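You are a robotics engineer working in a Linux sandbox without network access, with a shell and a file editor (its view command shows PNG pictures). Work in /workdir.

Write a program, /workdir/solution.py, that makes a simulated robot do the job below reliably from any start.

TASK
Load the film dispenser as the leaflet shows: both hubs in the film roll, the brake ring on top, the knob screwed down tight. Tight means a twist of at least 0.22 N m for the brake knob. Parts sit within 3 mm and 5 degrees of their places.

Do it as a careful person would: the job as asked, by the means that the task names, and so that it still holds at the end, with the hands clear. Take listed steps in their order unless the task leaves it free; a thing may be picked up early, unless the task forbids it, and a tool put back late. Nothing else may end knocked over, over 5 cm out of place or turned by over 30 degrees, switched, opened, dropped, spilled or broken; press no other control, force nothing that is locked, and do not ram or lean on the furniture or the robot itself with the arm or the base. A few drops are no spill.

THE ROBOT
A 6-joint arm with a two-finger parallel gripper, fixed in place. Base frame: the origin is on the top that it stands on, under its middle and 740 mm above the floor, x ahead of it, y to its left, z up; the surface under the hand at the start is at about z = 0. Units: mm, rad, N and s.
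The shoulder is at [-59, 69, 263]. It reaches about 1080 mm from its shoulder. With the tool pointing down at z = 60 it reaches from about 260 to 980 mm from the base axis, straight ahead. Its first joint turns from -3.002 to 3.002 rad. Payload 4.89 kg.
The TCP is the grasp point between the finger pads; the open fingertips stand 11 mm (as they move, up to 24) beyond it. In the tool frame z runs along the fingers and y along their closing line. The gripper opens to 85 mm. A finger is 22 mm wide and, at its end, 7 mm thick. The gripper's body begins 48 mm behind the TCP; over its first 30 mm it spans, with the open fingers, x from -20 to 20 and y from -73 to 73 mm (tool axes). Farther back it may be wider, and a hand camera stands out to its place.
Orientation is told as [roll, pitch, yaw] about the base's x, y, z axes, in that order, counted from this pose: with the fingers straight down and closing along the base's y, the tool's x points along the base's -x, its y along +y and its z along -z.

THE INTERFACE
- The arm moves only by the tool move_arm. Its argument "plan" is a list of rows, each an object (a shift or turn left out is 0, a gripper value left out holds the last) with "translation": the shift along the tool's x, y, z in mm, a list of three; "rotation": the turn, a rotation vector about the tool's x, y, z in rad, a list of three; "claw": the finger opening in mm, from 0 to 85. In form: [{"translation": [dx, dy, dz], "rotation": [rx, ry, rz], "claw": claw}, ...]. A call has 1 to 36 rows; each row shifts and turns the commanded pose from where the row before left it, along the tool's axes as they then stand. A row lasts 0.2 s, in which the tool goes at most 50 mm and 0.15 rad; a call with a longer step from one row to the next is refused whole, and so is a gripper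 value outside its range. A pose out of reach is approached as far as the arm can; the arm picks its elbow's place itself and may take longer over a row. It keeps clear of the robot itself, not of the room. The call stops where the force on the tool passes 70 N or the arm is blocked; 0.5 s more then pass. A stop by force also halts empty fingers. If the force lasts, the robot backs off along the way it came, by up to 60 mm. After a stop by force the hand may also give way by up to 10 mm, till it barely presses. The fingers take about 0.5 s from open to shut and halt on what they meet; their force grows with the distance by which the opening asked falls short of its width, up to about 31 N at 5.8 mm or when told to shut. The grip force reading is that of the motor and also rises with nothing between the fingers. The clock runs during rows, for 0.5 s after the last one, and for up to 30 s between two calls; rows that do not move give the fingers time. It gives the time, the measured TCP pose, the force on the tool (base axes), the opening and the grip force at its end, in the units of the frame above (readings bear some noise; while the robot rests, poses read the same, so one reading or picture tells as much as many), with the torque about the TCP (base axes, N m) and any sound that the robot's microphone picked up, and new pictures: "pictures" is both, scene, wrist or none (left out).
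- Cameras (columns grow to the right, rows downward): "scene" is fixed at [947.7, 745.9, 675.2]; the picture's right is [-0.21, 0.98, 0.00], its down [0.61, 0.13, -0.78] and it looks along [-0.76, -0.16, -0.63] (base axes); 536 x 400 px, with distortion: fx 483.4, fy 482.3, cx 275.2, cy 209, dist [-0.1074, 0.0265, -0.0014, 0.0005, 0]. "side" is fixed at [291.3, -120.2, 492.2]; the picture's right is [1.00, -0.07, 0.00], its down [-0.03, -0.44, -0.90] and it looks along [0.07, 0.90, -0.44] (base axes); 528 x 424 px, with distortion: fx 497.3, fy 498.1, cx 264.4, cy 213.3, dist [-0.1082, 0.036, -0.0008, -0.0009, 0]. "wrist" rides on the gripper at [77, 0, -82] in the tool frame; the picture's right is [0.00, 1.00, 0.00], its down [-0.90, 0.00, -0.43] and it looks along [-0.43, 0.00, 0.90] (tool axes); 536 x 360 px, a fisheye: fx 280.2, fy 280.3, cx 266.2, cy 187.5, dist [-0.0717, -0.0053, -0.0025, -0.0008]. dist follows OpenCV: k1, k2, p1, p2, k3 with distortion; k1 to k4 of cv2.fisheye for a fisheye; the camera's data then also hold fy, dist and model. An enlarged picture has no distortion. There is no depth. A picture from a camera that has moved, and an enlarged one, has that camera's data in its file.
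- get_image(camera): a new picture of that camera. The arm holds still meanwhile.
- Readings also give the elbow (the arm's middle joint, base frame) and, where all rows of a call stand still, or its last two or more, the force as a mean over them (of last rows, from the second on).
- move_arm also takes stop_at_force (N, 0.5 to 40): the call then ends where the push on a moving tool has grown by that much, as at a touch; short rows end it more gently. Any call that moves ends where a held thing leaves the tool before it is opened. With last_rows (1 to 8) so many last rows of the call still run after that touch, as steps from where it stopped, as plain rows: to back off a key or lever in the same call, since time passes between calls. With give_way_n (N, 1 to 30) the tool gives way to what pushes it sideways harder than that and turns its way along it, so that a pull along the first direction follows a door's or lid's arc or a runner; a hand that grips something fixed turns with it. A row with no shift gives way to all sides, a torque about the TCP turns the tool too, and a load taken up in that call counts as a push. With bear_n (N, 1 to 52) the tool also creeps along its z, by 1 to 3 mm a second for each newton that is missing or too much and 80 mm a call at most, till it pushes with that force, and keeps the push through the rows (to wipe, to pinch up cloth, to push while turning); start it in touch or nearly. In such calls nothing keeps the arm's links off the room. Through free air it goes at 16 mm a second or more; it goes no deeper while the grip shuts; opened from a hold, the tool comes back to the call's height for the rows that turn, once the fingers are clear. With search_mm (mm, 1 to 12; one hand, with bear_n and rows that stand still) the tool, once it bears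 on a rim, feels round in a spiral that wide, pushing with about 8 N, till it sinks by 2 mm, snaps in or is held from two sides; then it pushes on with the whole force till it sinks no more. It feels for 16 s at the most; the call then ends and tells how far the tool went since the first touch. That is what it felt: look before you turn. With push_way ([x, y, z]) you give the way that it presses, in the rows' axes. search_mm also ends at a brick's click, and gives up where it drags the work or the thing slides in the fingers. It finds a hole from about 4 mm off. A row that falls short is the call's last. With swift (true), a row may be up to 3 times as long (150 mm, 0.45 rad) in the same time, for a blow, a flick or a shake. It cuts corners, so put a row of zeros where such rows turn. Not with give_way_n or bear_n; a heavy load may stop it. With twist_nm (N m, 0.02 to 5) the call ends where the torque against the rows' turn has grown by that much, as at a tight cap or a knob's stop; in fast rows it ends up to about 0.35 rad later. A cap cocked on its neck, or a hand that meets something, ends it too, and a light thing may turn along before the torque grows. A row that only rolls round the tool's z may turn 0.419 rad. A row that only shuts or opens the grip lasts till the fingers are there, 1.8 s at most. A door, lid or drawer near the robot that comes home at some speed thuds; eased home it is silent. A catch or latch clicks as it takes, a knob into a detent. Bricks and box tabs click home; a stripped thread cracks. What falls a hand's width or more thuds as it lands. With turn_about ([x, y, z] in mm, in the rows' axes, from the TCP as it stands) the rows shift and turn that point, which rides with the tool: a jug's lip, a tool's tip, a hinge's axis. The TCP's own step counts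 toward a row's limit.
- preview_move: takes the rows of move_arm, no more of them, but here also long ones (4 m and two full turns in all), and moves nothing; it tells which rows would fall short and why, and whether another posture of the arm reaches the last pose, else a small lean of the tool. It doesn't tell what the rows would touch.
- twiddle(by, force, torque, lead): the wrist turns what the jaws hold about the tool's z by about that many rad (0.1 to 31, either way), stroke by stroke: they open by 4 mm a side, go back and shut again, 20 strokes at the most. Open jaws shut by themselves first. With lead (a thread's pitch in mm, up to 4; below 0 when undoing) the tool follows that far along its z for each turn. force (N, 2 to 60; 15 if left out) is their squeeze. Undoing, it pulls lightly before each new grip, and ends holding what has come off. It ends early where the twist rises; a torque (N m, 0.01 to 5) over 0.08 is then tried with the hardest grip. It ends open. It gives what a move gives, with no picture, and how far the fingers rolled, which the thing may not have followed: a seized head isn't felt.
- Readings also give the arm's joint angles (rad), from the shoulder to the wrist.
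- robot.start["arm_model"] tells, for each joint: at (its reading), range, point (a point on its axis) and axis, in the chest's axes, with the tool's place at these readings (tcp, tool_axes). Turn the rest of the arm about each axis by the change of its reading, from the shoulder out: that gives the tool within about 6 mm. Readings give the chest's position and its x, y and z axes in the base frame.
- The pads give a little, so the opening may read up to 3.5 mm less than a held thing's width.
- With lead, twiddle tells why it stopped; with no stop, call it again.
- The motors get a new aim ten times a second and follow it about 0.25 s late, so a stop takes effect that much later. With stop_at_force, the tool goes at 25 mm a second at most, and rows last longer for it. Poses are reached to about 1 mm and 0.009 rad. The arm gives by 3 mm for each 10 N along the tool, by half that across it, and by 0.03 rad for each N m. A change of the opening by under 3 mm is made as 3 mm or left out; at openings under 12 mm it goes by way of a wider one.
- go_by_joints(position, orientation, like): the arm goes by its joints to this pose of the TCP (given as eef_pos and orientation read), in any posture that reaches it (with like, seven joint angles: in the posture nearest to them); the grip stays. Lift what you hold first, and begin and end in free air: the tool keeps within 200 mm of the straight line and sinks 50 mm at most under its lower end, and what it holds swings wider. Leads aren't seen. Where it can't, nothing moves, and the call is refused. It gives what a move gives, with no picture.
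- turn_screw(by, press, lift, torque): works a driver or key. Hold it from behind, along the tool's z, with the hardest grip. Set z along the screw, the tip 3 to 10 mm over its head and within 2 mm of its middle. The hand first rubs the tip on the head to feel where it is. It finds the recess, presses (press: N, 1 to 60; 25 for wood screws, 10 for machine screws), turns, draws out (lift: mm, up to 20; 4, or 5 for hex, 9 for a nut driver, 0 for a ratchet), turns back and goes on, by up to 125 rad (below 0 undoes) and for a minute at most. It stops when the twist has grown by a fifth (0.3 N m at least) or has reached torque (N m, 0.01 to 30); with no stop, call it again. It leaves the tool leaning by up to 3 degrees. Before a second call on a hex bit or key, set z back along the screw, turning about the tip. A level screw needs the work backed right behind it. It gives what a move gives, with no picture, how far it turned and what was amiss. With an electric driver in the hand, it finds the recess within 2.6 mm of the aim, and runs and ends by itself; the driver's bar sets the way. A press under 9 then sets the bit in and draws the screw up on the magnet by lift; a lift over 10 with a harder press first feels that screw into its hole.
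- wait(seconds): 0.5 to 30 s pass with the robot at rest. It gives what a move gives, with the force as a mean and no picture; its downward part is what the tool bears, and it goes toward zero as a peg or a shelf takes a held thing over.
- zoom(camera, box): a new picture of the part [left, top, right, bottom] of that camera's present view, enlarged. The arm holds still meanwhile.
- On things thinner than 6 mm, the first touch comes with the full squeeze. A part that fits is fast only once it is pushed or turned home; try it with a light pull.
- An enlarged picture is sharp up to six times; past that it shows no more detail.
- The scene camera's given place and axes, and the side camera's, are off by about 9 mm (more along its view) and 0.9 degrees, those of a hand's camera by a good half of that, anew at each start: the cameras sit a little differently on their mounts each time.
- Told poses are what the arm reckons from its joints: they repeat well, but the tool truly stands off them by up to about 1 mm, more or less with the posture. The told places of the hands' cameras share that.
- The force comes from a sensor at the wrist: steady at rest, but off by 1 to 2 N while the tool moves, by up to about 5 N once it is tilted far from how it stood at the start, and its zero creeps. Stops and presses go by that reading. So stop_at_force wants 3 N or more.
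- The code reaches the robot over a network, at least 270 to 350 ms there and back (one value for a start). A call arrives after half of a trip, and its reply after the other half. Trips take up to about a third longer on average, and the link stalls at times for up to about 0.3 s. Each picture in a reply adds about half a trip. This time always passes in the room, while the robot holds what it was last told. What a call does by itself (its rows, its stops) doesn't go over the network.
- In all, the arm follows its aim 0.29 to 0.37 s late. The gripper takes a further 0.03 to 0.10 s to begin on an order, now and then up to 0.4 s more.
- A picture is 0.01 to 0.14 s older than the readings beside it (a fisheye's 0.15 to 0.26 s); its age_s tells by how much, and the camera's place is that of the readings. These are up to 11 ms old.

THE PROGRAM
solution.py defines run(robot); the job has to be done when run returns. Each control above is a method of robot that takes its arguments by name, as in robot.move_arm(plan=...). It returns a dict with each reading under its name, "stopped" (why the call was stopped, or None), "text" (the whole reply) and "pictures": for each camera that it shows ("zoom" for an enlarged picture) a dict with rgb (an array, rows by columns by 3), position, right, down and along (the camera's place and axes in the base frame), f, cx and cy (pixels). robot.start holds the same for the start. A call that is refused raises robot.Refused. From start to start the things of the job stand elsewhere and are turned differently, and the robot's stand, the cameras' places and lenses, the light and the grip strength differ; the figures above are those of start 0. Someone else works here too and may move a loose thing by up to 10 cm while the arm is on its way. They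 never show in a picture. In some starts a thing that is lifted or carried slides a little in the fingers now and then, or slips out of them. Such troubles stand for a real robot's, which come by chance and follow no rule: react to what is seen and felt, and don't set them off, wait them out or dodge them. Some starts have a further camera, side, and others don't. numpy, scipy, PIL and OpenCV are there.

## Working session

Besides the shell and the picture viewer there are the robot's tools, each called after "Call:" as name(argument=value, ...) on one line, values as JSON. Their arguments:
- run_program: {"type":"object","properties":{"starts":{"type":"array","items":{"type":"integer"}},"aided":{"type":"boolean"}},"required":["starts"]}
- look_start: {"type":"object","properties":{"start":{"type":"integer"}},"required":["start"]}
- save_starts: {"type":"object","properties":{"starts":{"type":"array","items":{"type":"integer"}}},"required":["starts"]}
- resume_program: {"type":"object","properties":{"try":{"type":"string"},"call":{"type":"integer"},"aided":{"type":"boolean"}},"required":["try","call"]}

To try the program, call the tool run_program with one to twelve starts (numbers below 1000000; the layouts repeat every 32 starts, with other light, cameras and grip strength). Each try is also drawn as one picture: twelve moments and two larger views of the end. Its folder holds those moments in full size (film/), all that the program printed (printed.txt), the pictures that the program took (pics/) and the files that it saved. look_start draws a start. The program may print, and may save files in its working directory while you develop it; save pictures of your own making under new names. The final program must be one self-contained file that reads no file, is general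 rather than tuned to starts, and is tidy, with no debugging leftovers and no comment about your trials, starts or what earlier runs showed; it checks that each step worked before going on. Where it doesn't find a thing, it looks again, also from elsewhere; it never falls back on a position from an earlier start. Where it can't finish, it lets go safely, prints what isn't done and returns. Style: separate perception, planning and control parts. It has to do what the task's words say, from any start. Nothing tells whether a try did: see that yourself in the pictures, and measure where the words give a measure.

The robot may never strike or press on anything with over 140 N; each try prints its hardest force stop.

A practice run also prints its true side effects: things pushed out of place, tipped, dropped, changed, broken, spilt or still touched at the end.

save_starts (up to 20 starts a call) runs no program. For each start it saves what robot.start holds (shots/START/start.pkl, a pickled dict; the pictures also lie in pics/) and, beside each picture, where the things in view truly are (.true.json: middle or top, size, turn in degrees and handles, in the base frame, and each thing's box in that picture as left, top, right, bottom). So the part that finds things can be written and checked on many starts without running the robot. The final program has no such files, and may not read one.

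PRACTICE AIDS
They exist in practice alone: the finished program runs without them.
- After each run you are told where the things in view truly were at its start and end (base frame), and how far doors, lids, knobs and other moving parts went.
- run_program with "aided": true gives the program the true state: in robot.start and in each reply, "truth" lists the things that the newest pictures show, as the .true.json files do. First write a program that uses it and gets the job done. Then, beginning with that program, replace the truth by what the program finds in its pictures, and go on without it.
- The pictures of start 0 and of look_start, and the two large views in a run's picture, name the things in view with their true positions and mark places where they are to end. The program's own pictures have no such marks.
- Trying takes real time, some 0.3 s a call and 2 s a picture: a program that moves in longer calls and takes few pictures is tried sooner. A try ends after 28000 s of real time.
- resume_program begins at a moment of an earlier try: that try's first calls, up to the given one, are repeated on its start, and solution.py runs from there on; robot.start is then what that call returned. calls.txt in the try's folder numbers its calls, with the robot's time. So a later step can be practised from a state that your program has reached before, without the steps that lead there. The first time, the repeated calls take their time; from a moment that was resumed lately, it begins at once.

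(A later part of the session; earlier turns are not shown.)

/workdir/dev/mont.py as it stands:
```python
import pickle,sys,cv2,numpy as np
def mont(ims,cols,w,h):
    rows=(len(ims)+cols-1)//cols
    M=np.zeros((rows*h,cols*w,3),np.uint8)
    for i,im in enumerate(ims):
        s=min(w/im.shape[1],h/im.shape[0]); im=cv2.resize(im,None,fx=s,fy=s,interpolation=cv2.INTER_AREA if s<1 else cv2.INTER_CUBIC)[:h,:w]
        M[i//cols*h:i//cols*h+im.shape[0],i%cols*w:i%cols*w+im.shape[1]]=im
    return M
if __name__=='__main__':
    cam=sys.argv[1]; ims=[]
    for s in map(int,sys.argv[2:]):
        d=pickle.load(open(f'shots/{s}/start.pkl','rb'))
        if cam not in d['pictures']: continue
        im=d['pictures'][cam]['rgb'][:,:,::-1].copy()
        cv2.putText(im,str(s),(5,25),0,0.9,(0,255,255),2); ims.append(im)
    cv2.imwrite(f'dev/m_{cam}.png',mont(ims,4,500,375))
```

View /workdir/dev/m_scene.png

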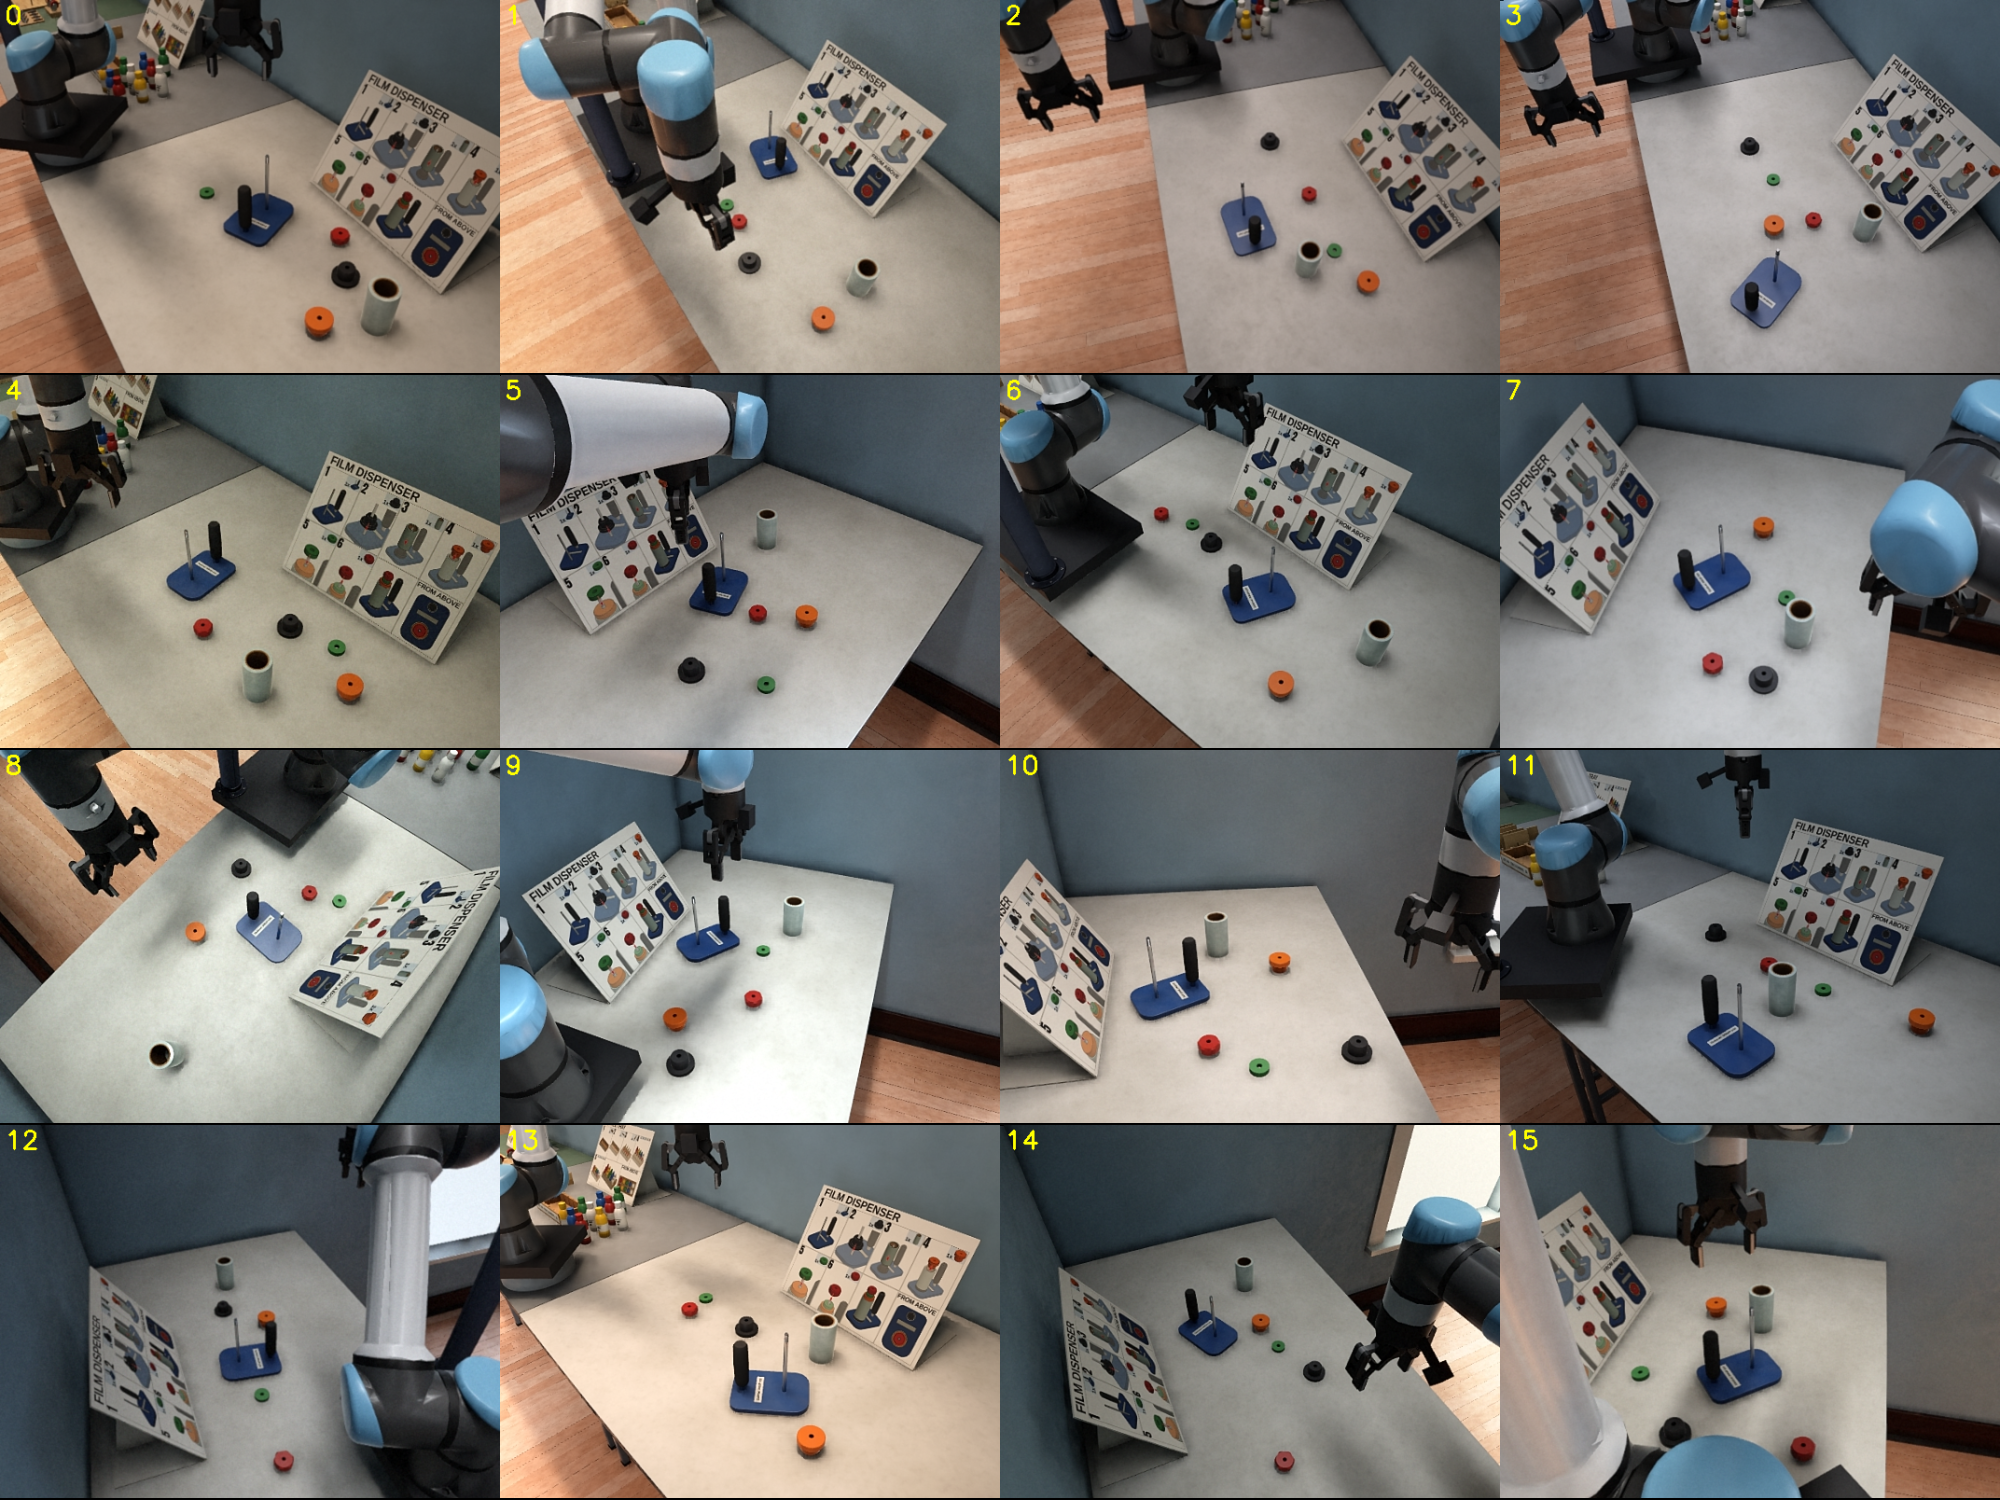

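View /workdir/dev/m_wrist.png

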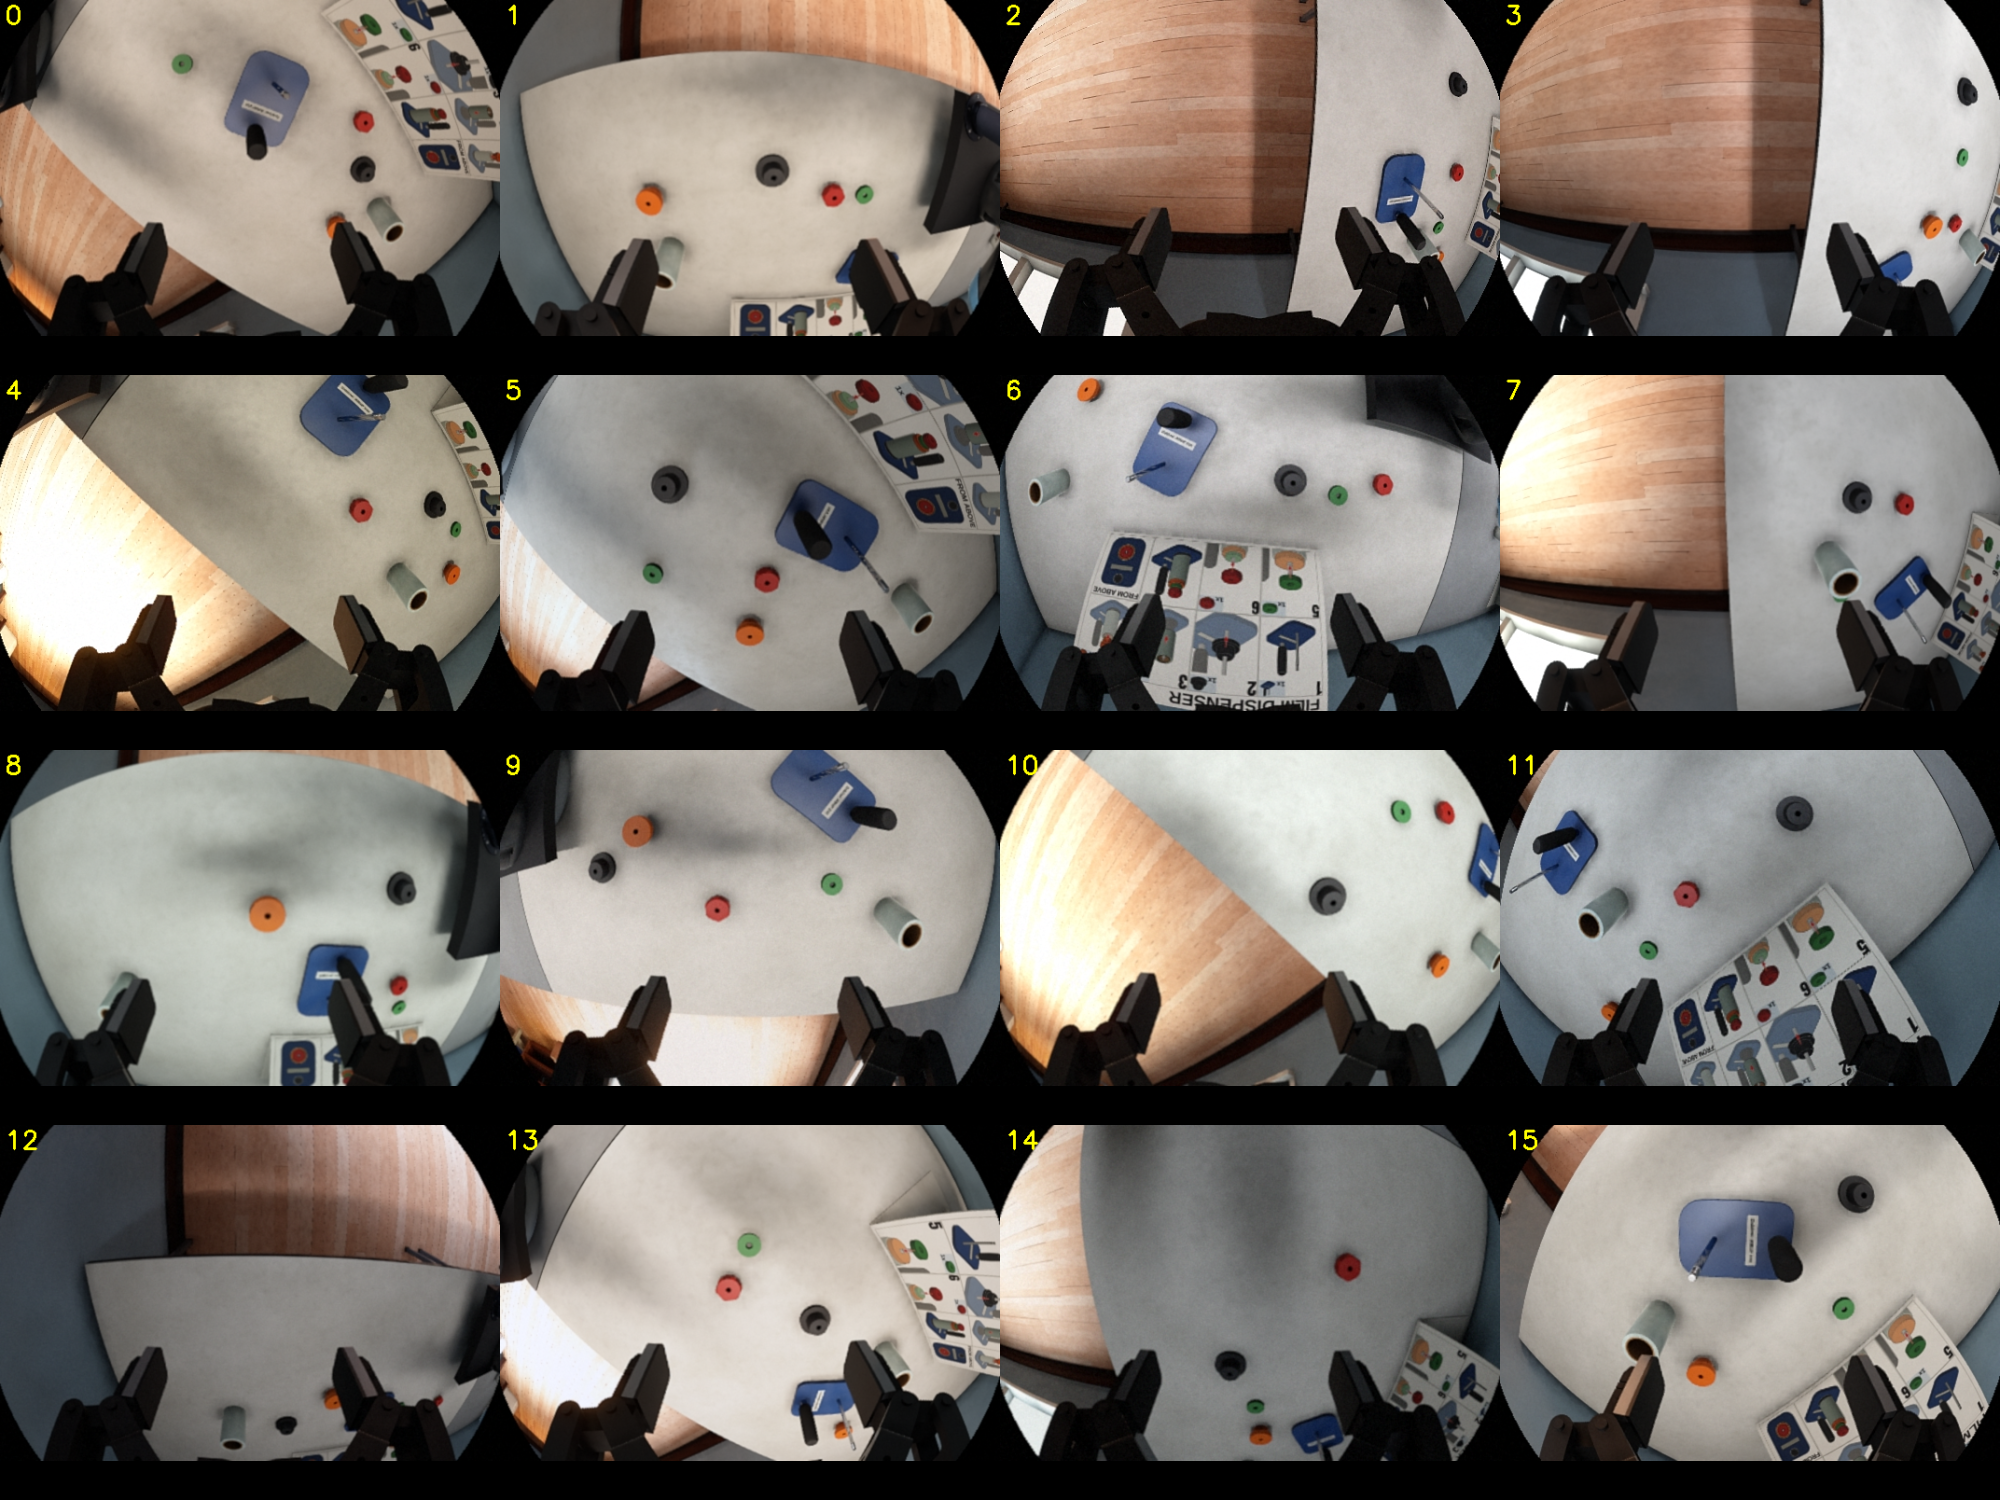

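View /workdir/dev/m_side.png

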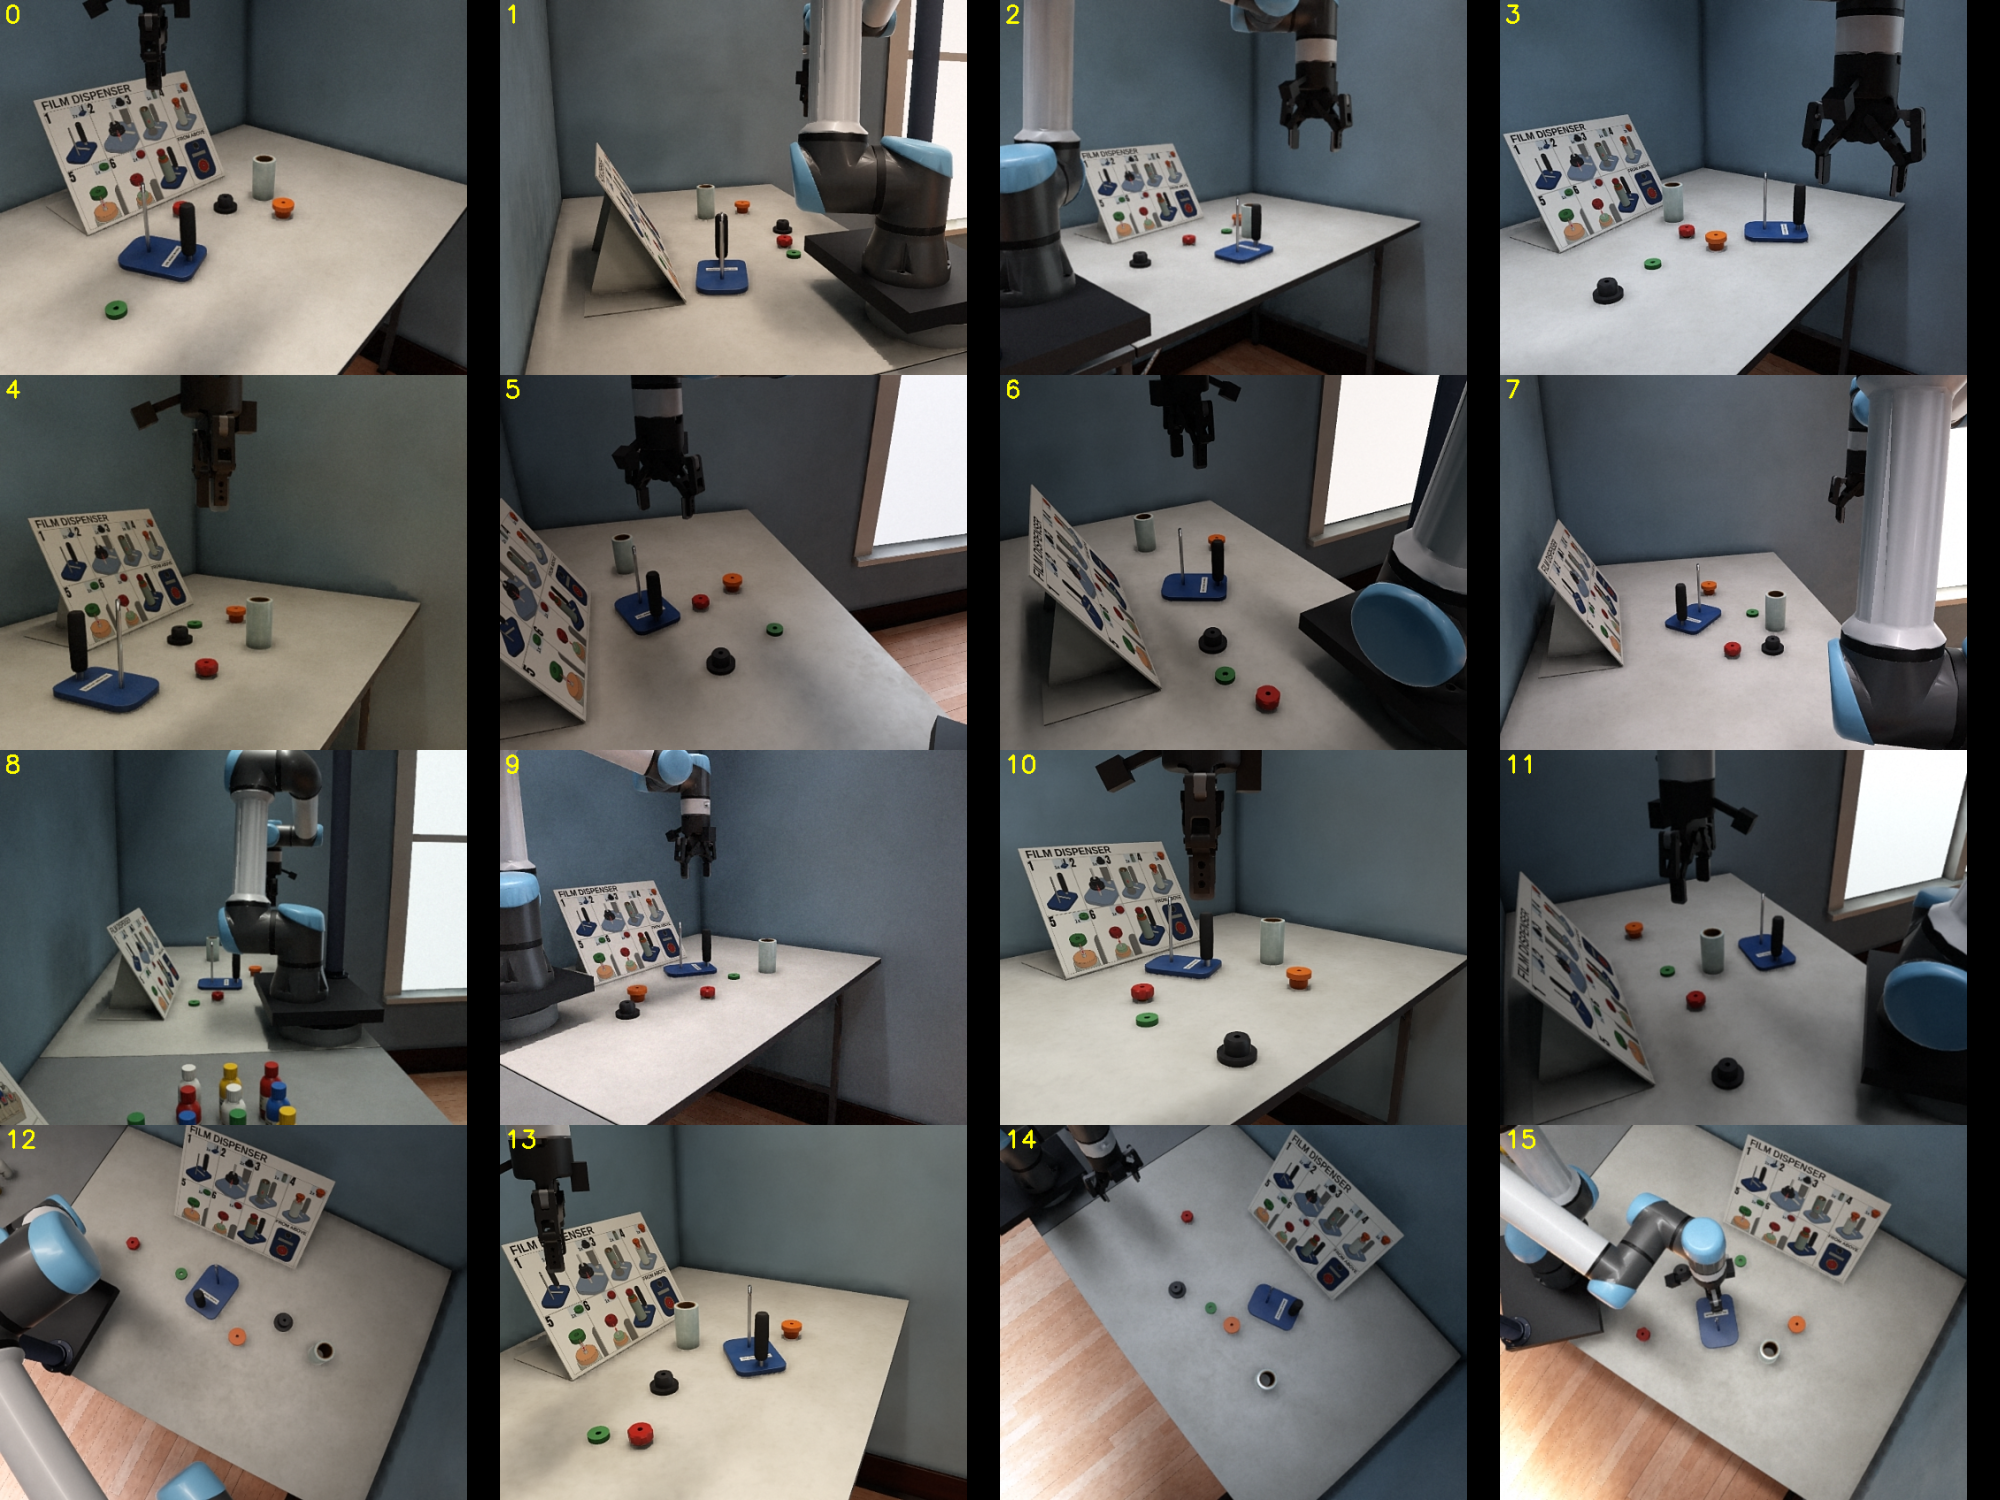

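```bash
cd /workdir; cat > solution.py <<'E'
import numpy as np, pickle
def run(robot):
    out={}
    print(robot.start.keys())
    print(robot.start['truth'])
    for n,cam,box in [('leaf','scene',[300,50,536,270]),('leaf1','scene',[310,60,430,180]),('leaf2','scene',[400,90,520,210]),('leaf3','scene',[300,130,420,240]),('leaf4','scene',[370,160,490,270]),
        ('disp','side',[240,170,340,290]),('roll','side',[185,195,240,260]),('black','side',[160,268,212,314]),('orange','side',[308,210,352,250]),('ring','side',[92,332,132,368]),('knob','side',[136,330,182,370])]:
        r=robot.zoom(camera=cam,box=box); out[n]=r['pictures']['zoom']; print(n,r['text'])
    pickle.dump(out,open('z.pkl','wb'))
E
```

```text
(no output)
```

Call:
run_program(starts=[13], aided=true)

```text
start 13: the program ran to its end; ended at 6 s after 11 calls; force stops 0; side effects: none; picture: runs/002_start13/film.png
truly, at the start (base frame, mm): film dispenser middle [487.0, 711.0, 80.0], turned 176.0 degrees; black hub middle [279.0, 653.0, 16.0], turned -60.0 degrees; stretch film roll middle [367.0, 822.0, 50.0], turned -119.0 degrees; orange hub middle [615.0, 782.0, 17.0], turned 31.0 degrees; brake ring middle [147.0, 537.0, 5.0], turned -150.0 degrees; brake knob middle [213.0, 505.0, 13.0], turned 8.0 degrees
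truly, at the end (base frame, mm): film dispenser middle [487.0, 711.0, 80.0], turned 176.0 degrees; black hub middle [279.0, 653.0, 16.0], turned -60.0 degrees; stretch film roll middle [367.0, 822.0, 50.0], turned -119.0 degrees; orange hub middle [615.0, 782.0, 17.0], turned 31.0 degrees; brake ring middle [147.0, 537.0, 5.0], turned -150.0 degrees; brake knob middle [213.0, 505.0, 13.0], turned 8.0 degrees
dict_keys(['stopped', 'text', 'time_s', 'eef_pos', 'orientation', 'force', 'wrist_torque', 'grip_width', 'gripper_force', 'joint angles', 'elbow', 'chest position', 'chest axes', 'truth', 'pictures', 'arm_model'])
[{'name': 'film dispenser', 'centre': [487.0, 711.0, 80.0], 'size': [110.0, 155.0, 160.0], 'yaw': 176.0, 'tilt': 0, 'foot_top_z': [0.0, 161.0]}, {'name': 'black hub', 'centre': [279.0, 653.0, 16.0], 'size': [56.0, 56.0, 32.0], 'yaw': -60.0, 'tilt': 0, 'foot_top_z': [0.0, 32.0]}, {'name': 'stretch film roll', 'centre': [367.0, 822.0, 50.0], 'size': [56.0, 56.0, 100.0], 'yaw': -119.0, 'tilt': 0, 'foot_top_z': [0.0, 100.0]}, {'name': 'orange hub', 'centre': [615.0, 782.0, 17.0], 'size': [50.0, 50.0, 34.0], 'yaw': 31.0, 'tilt': 0, 'foot_top_z': [0.0, 34.0]}, {'name': 'brake ring', 'centre': [147.0, 537.0, 5.0], 'size': [36.0, 36.0, 10.0], 'yaw': -150.0, 'tilt': 0, 'foot_top_z': [0.0, 10.0]}, {'name': 'brake knob', 'centre': [213.0, 505.0, 13.0], 'size': [42.0, 42.0, 25.0], 'yaw': 8.0, 'tilt': 0, 'foot_top_z': [0.0, 25.0]}]
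leaf 1.72 times; it has an f, cx and cy of its own
leaf1 3.20 times; it has an f, cx and cy of its own
leaf2 3.17 times; it has an f, cx and cy of its own
leaf3 3.54 times; it has an f, cx and cy of its own
leaf4 3.50 times; it has an f, cx and cy of its own
disp 3.53 times; it has an f, cx and cy of its own
roll 6.53 times; it has an f, cx and cy of its own
black 9.09 times; it has an f, cx and cy of its own
orange 10.58 times; it has an f, cx and cy of its own
ring 11.20 times; it has an f, cx and cy of its own
knob 10.17 times; it has an f, cx and cy of its own
```

Call:
save_starts(starts=[20,21,22,23,24,25,26,27,28,29,30,31,32,33,34,35,36,37,38,39])

```text
shots/20: start.pkl, pics/000_scene.true.json, pics/000_wrist.true.json, pics/000_side.true.json
shots/21: start.pkl, pics/000_scene.true.json, pics/000_wrist.true.json, pics/000_side.true.json
shots/22: start.pkl, pics/000_scene.true.json, pics/000_wrist.true.json, pics/000_side.true.json
shots/23: start.pkl, pics/000_scene.true.json, pics/000_wrist.true.json, pics/000_side.true.json
shots/24: start.pkl, pics/000_scene.true.json, pics/000_wrist.true.json, pics/000_side.true.json
shots/25: start.pkl, pics/000_scene.true.json, pics/000_wrist.true.json, pics/000_side.true.json
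shots/26: start.pkl, pics/000_scene.true.json, pics/000_wrist.true.json, pics/000_side.true.json
shots/27: start.pkl, pics/000_scene.true.json, pics/000_wrist.true.json, pics/000_side.true.json
shots/28: start.pkl, pics/000_scene.true.json, pics/000_wrist.true.json, pics/000_side.true.json
shots/29: start.pkl, pics/000_scene.true.json, pics/000_wrist.true.json, pics/000_side.true.json
shots/30: start.pkl, pics/000_scene.true.json, pics/000_wrist.true.json, pics/000_side.true.json
shots/31: start.pkl, pics/000_scene.true.json, pics/000_wrist.true.json, pics/000_side.true.json
shots/32: start.pkl, pics/000_scene.true.json, pics/000_wrist.true.json, pics/000_side.true.json
shots/33: start.pkl, pics/000_scene.true.json, pics/000_wrist.true.json, pics/000_side.true.json
shots/34: start.pkl, pics/000_scene.true.json, pics/000_wrist.true.json, pics/000_side.true.json
shots/35: start.pkl, pics/000_scene.true.json, pics/000_wrist.true.json, pics/000_side.true.json
shots/36: start.pkl, pics/000_scene.true.json, pics/000_wrist.true.json, pics/000_side.true.json
shots/37: start.pkl, pics/000_scene.true.json, pics/000_wrist.true.json, pics/000_side.true.json
shots/38: start.pkl, pics/000_scene.true.json, pics/000_wrist.true.json, pics/000_side.true.json
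shots/39: start.pkl, pics/000_scene.true.json, pics/000_wrist.true.json, pics/000_side.true.json
```

```bash
cd /workdir; ls -R runs | head -60; python3 -c "
import pickle,cv2,sys
sys.path.insert(0,'dev')
from mont import mont
d=pickle.load(open('runs/002_start13/z.pkl','rb'))
for k,v in d.items(): print(k,v['rgb'].shape,{a:b for a,b in v.items() if a!='rgb'})
cv2.imwrite('dev/a.png',mont([d[k]['rgb'][:,:,::-1] for k in ['leaf1','leaf2','leaf3','leaf4']],2,800,700))
cv2.imwrite('dev/b.png',mont([d[k]['rgb'][:,:,::-1] for k in ['disp','roll','black','orange','ring','knob']],3,600,550))
"
```

```text
runs:
002_start13

runs/002_start13:
calls.txt
film
film.png
pics
printed.txt
solution.py
z.pkl

runs/002_start13/film:
00_0s.png
01_0s.png
02_0s.png
03_5s.png
04_5s.png
05_5s.png
06_5s.png
07_5s.png
08_5s.png
09_6s.png
10_6s.png
11_6s.png

runs/002_start13/pics:
000_scene.json
000_scene.png
000_side.json
000_side.png
000_wrist.json
000_wrist.png
001_zoom.json
001_zoom.png
002_zoom.json
002_zoom.png
003_zoom.json
003_zoom.png
004_zoom.json
004_zoom.png
005_zoom.json
005_zoom.png
006_zoom.json
006_zoom.png
007_zoom.json
007_zoom.png
008_zoom.json
008_zoom.png
009_zoom.json
009_zoom.png
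010_zoom.json
010_zoom.png
011_zoom.json
011_zoom.png
leaf (396, 536, 3) {'position': array([1071.9,  702.1,  629. ]), 'right': array([-0.0428,  0.9991,  0.    ]), 'down': array([ 0.5976,  0.0256, -0.8014]), 'along': array([-0.8007, -0.0343, -0.5981]), 'f': 783.3, 'cx': 16.0, 'cy': 286.2, 'age_s': 0.084}
leaf1 (396, 536, 3) {'position': array([1071.9,  702.1,  629. ]), 'right': array([-0.0428,  0.9991,  0.    ]), 'down': array([ 0.5976,  0.0256, -0.8014]), 'along': array([-0.8007, -0.0343, -0.5981]), 'f': 1460.0, 'cx': -41.3, 'cy': 488.7, 'age_s': 0.07}
leaf2 (396, 536, 3) {'position': array([1071.9,  702.1,  629. ]), 'right': array([-0.0428,  0.9991,  0.    ]), 'down': array([ 0.5976,  0.0256, -0.8014]), 'along': array([-0.8007, -0.0343, -0.5981]), 'f': 1445.2, 'cx': -334.0, 'cy': 391.5, 'age_s': 0.066}
leaf3 (396, 536, 3) {'position': array([1071.9,  702.1,  629. ]), 'right': array([-0.0428,  0.9991,  0.    ]), 'down': array([ 0.5976,  0.0256, -0.8014]), 'along': array([-0.8007, -0.0343, -0.5981]), 'f': 1615.4, 'cx': -36.2, 'cy': 283.9, 'age_s': 0.082}
leaf4 (396, 536, 3) {'position': array([1071.9,  702.1,  629. ]), 'right': array([-0.0428,  0.9991,  0.    ]), 'down': array([ 0.5976,  0.0256, -0.8014]), 'along': array([-0.8007, -0.0343, -0.5981]), 'f': 1594.8, 'cx': -284.1, 'cy': 175.4, 'age_s': 0.068}
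disp (425, 528, 3) {'position': array([173.6, -74.7, 460.6]), 'right': array([ 0.9468, -0.3217,  0.    ]), 'down': array([-0.1242, -0.3656, -0.9224]), 'along': array([ 0.2968,  0.8734, -0.3862]), 'f': 1730.7, 'cx': 172.9, 'cy': 153.0, 'age_s': 0.067}
roll (425, 528, 3) {'position': array([173.6, -74.7, 460.6]), 'right': array([ 0.9468, -0.3217,  0.    ]), 'down': array([-0.1242, -0.3656, -0.9224]), 'along': array([ 0.2968,  0.8734, -0.3862]), 'f': 3202.3, 'cx': 603.6, 'cy': 119.4, 'age_s': 0.043}
black (425, 528, 3) {'position': array([173.6, -74.7, 460.6]), 'right': array([ 0.9468, -0.3217,  0.    ]), 'down': array([-0.1242, -0.3656, -0.9224]), 'along': array([ 0.2968,  0.8734, -0.3862]), 'f': 4455.3, 'cx': 981.0, 'cy': -497.4, 'age_s': 0.066}
orange (425, 528, 3) {'position': array([173.6, -74.7, 460.6]), 'right': array([ 0.9468, -0.3217,  0.    ]), 'down': array([-0.1242, -0.3656, -0.9224]), 'along': array([ 0.2968,  0.8734, -0.3862]), 'f': 5188.5, 'cx': -432.7, 'cy': 34.8, 'age_s': 0.042}
ring (425, 528, 3) {'position': array([173.6, -74.7, 460.6]), 'right': array([ 0.9468, -0.3217,  0.    ]), 'down': array([-0.1242, -0.3656, -0.9224]), 'along': array([ 0.2968,  0.8734, -0.3862]), 'f': 5489.6, 'cx': 2002.7, 'cy': -1346.2, 'age_s': 0.085}
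knob (425, 528, 3) {'position': array([173.6, -74.7, 460.6]), 'right': array([ 0.9468, -0.3217,  0.    ]), 'down': array([-0.1242, -0.3656, -0.9224]), 'along': array([ 0.2968,  0.8734, -0.3862]), 'f': 4988.6, 'cx': 1351.4, 'cy': -1196.5, 'age_s': 0.054}
```

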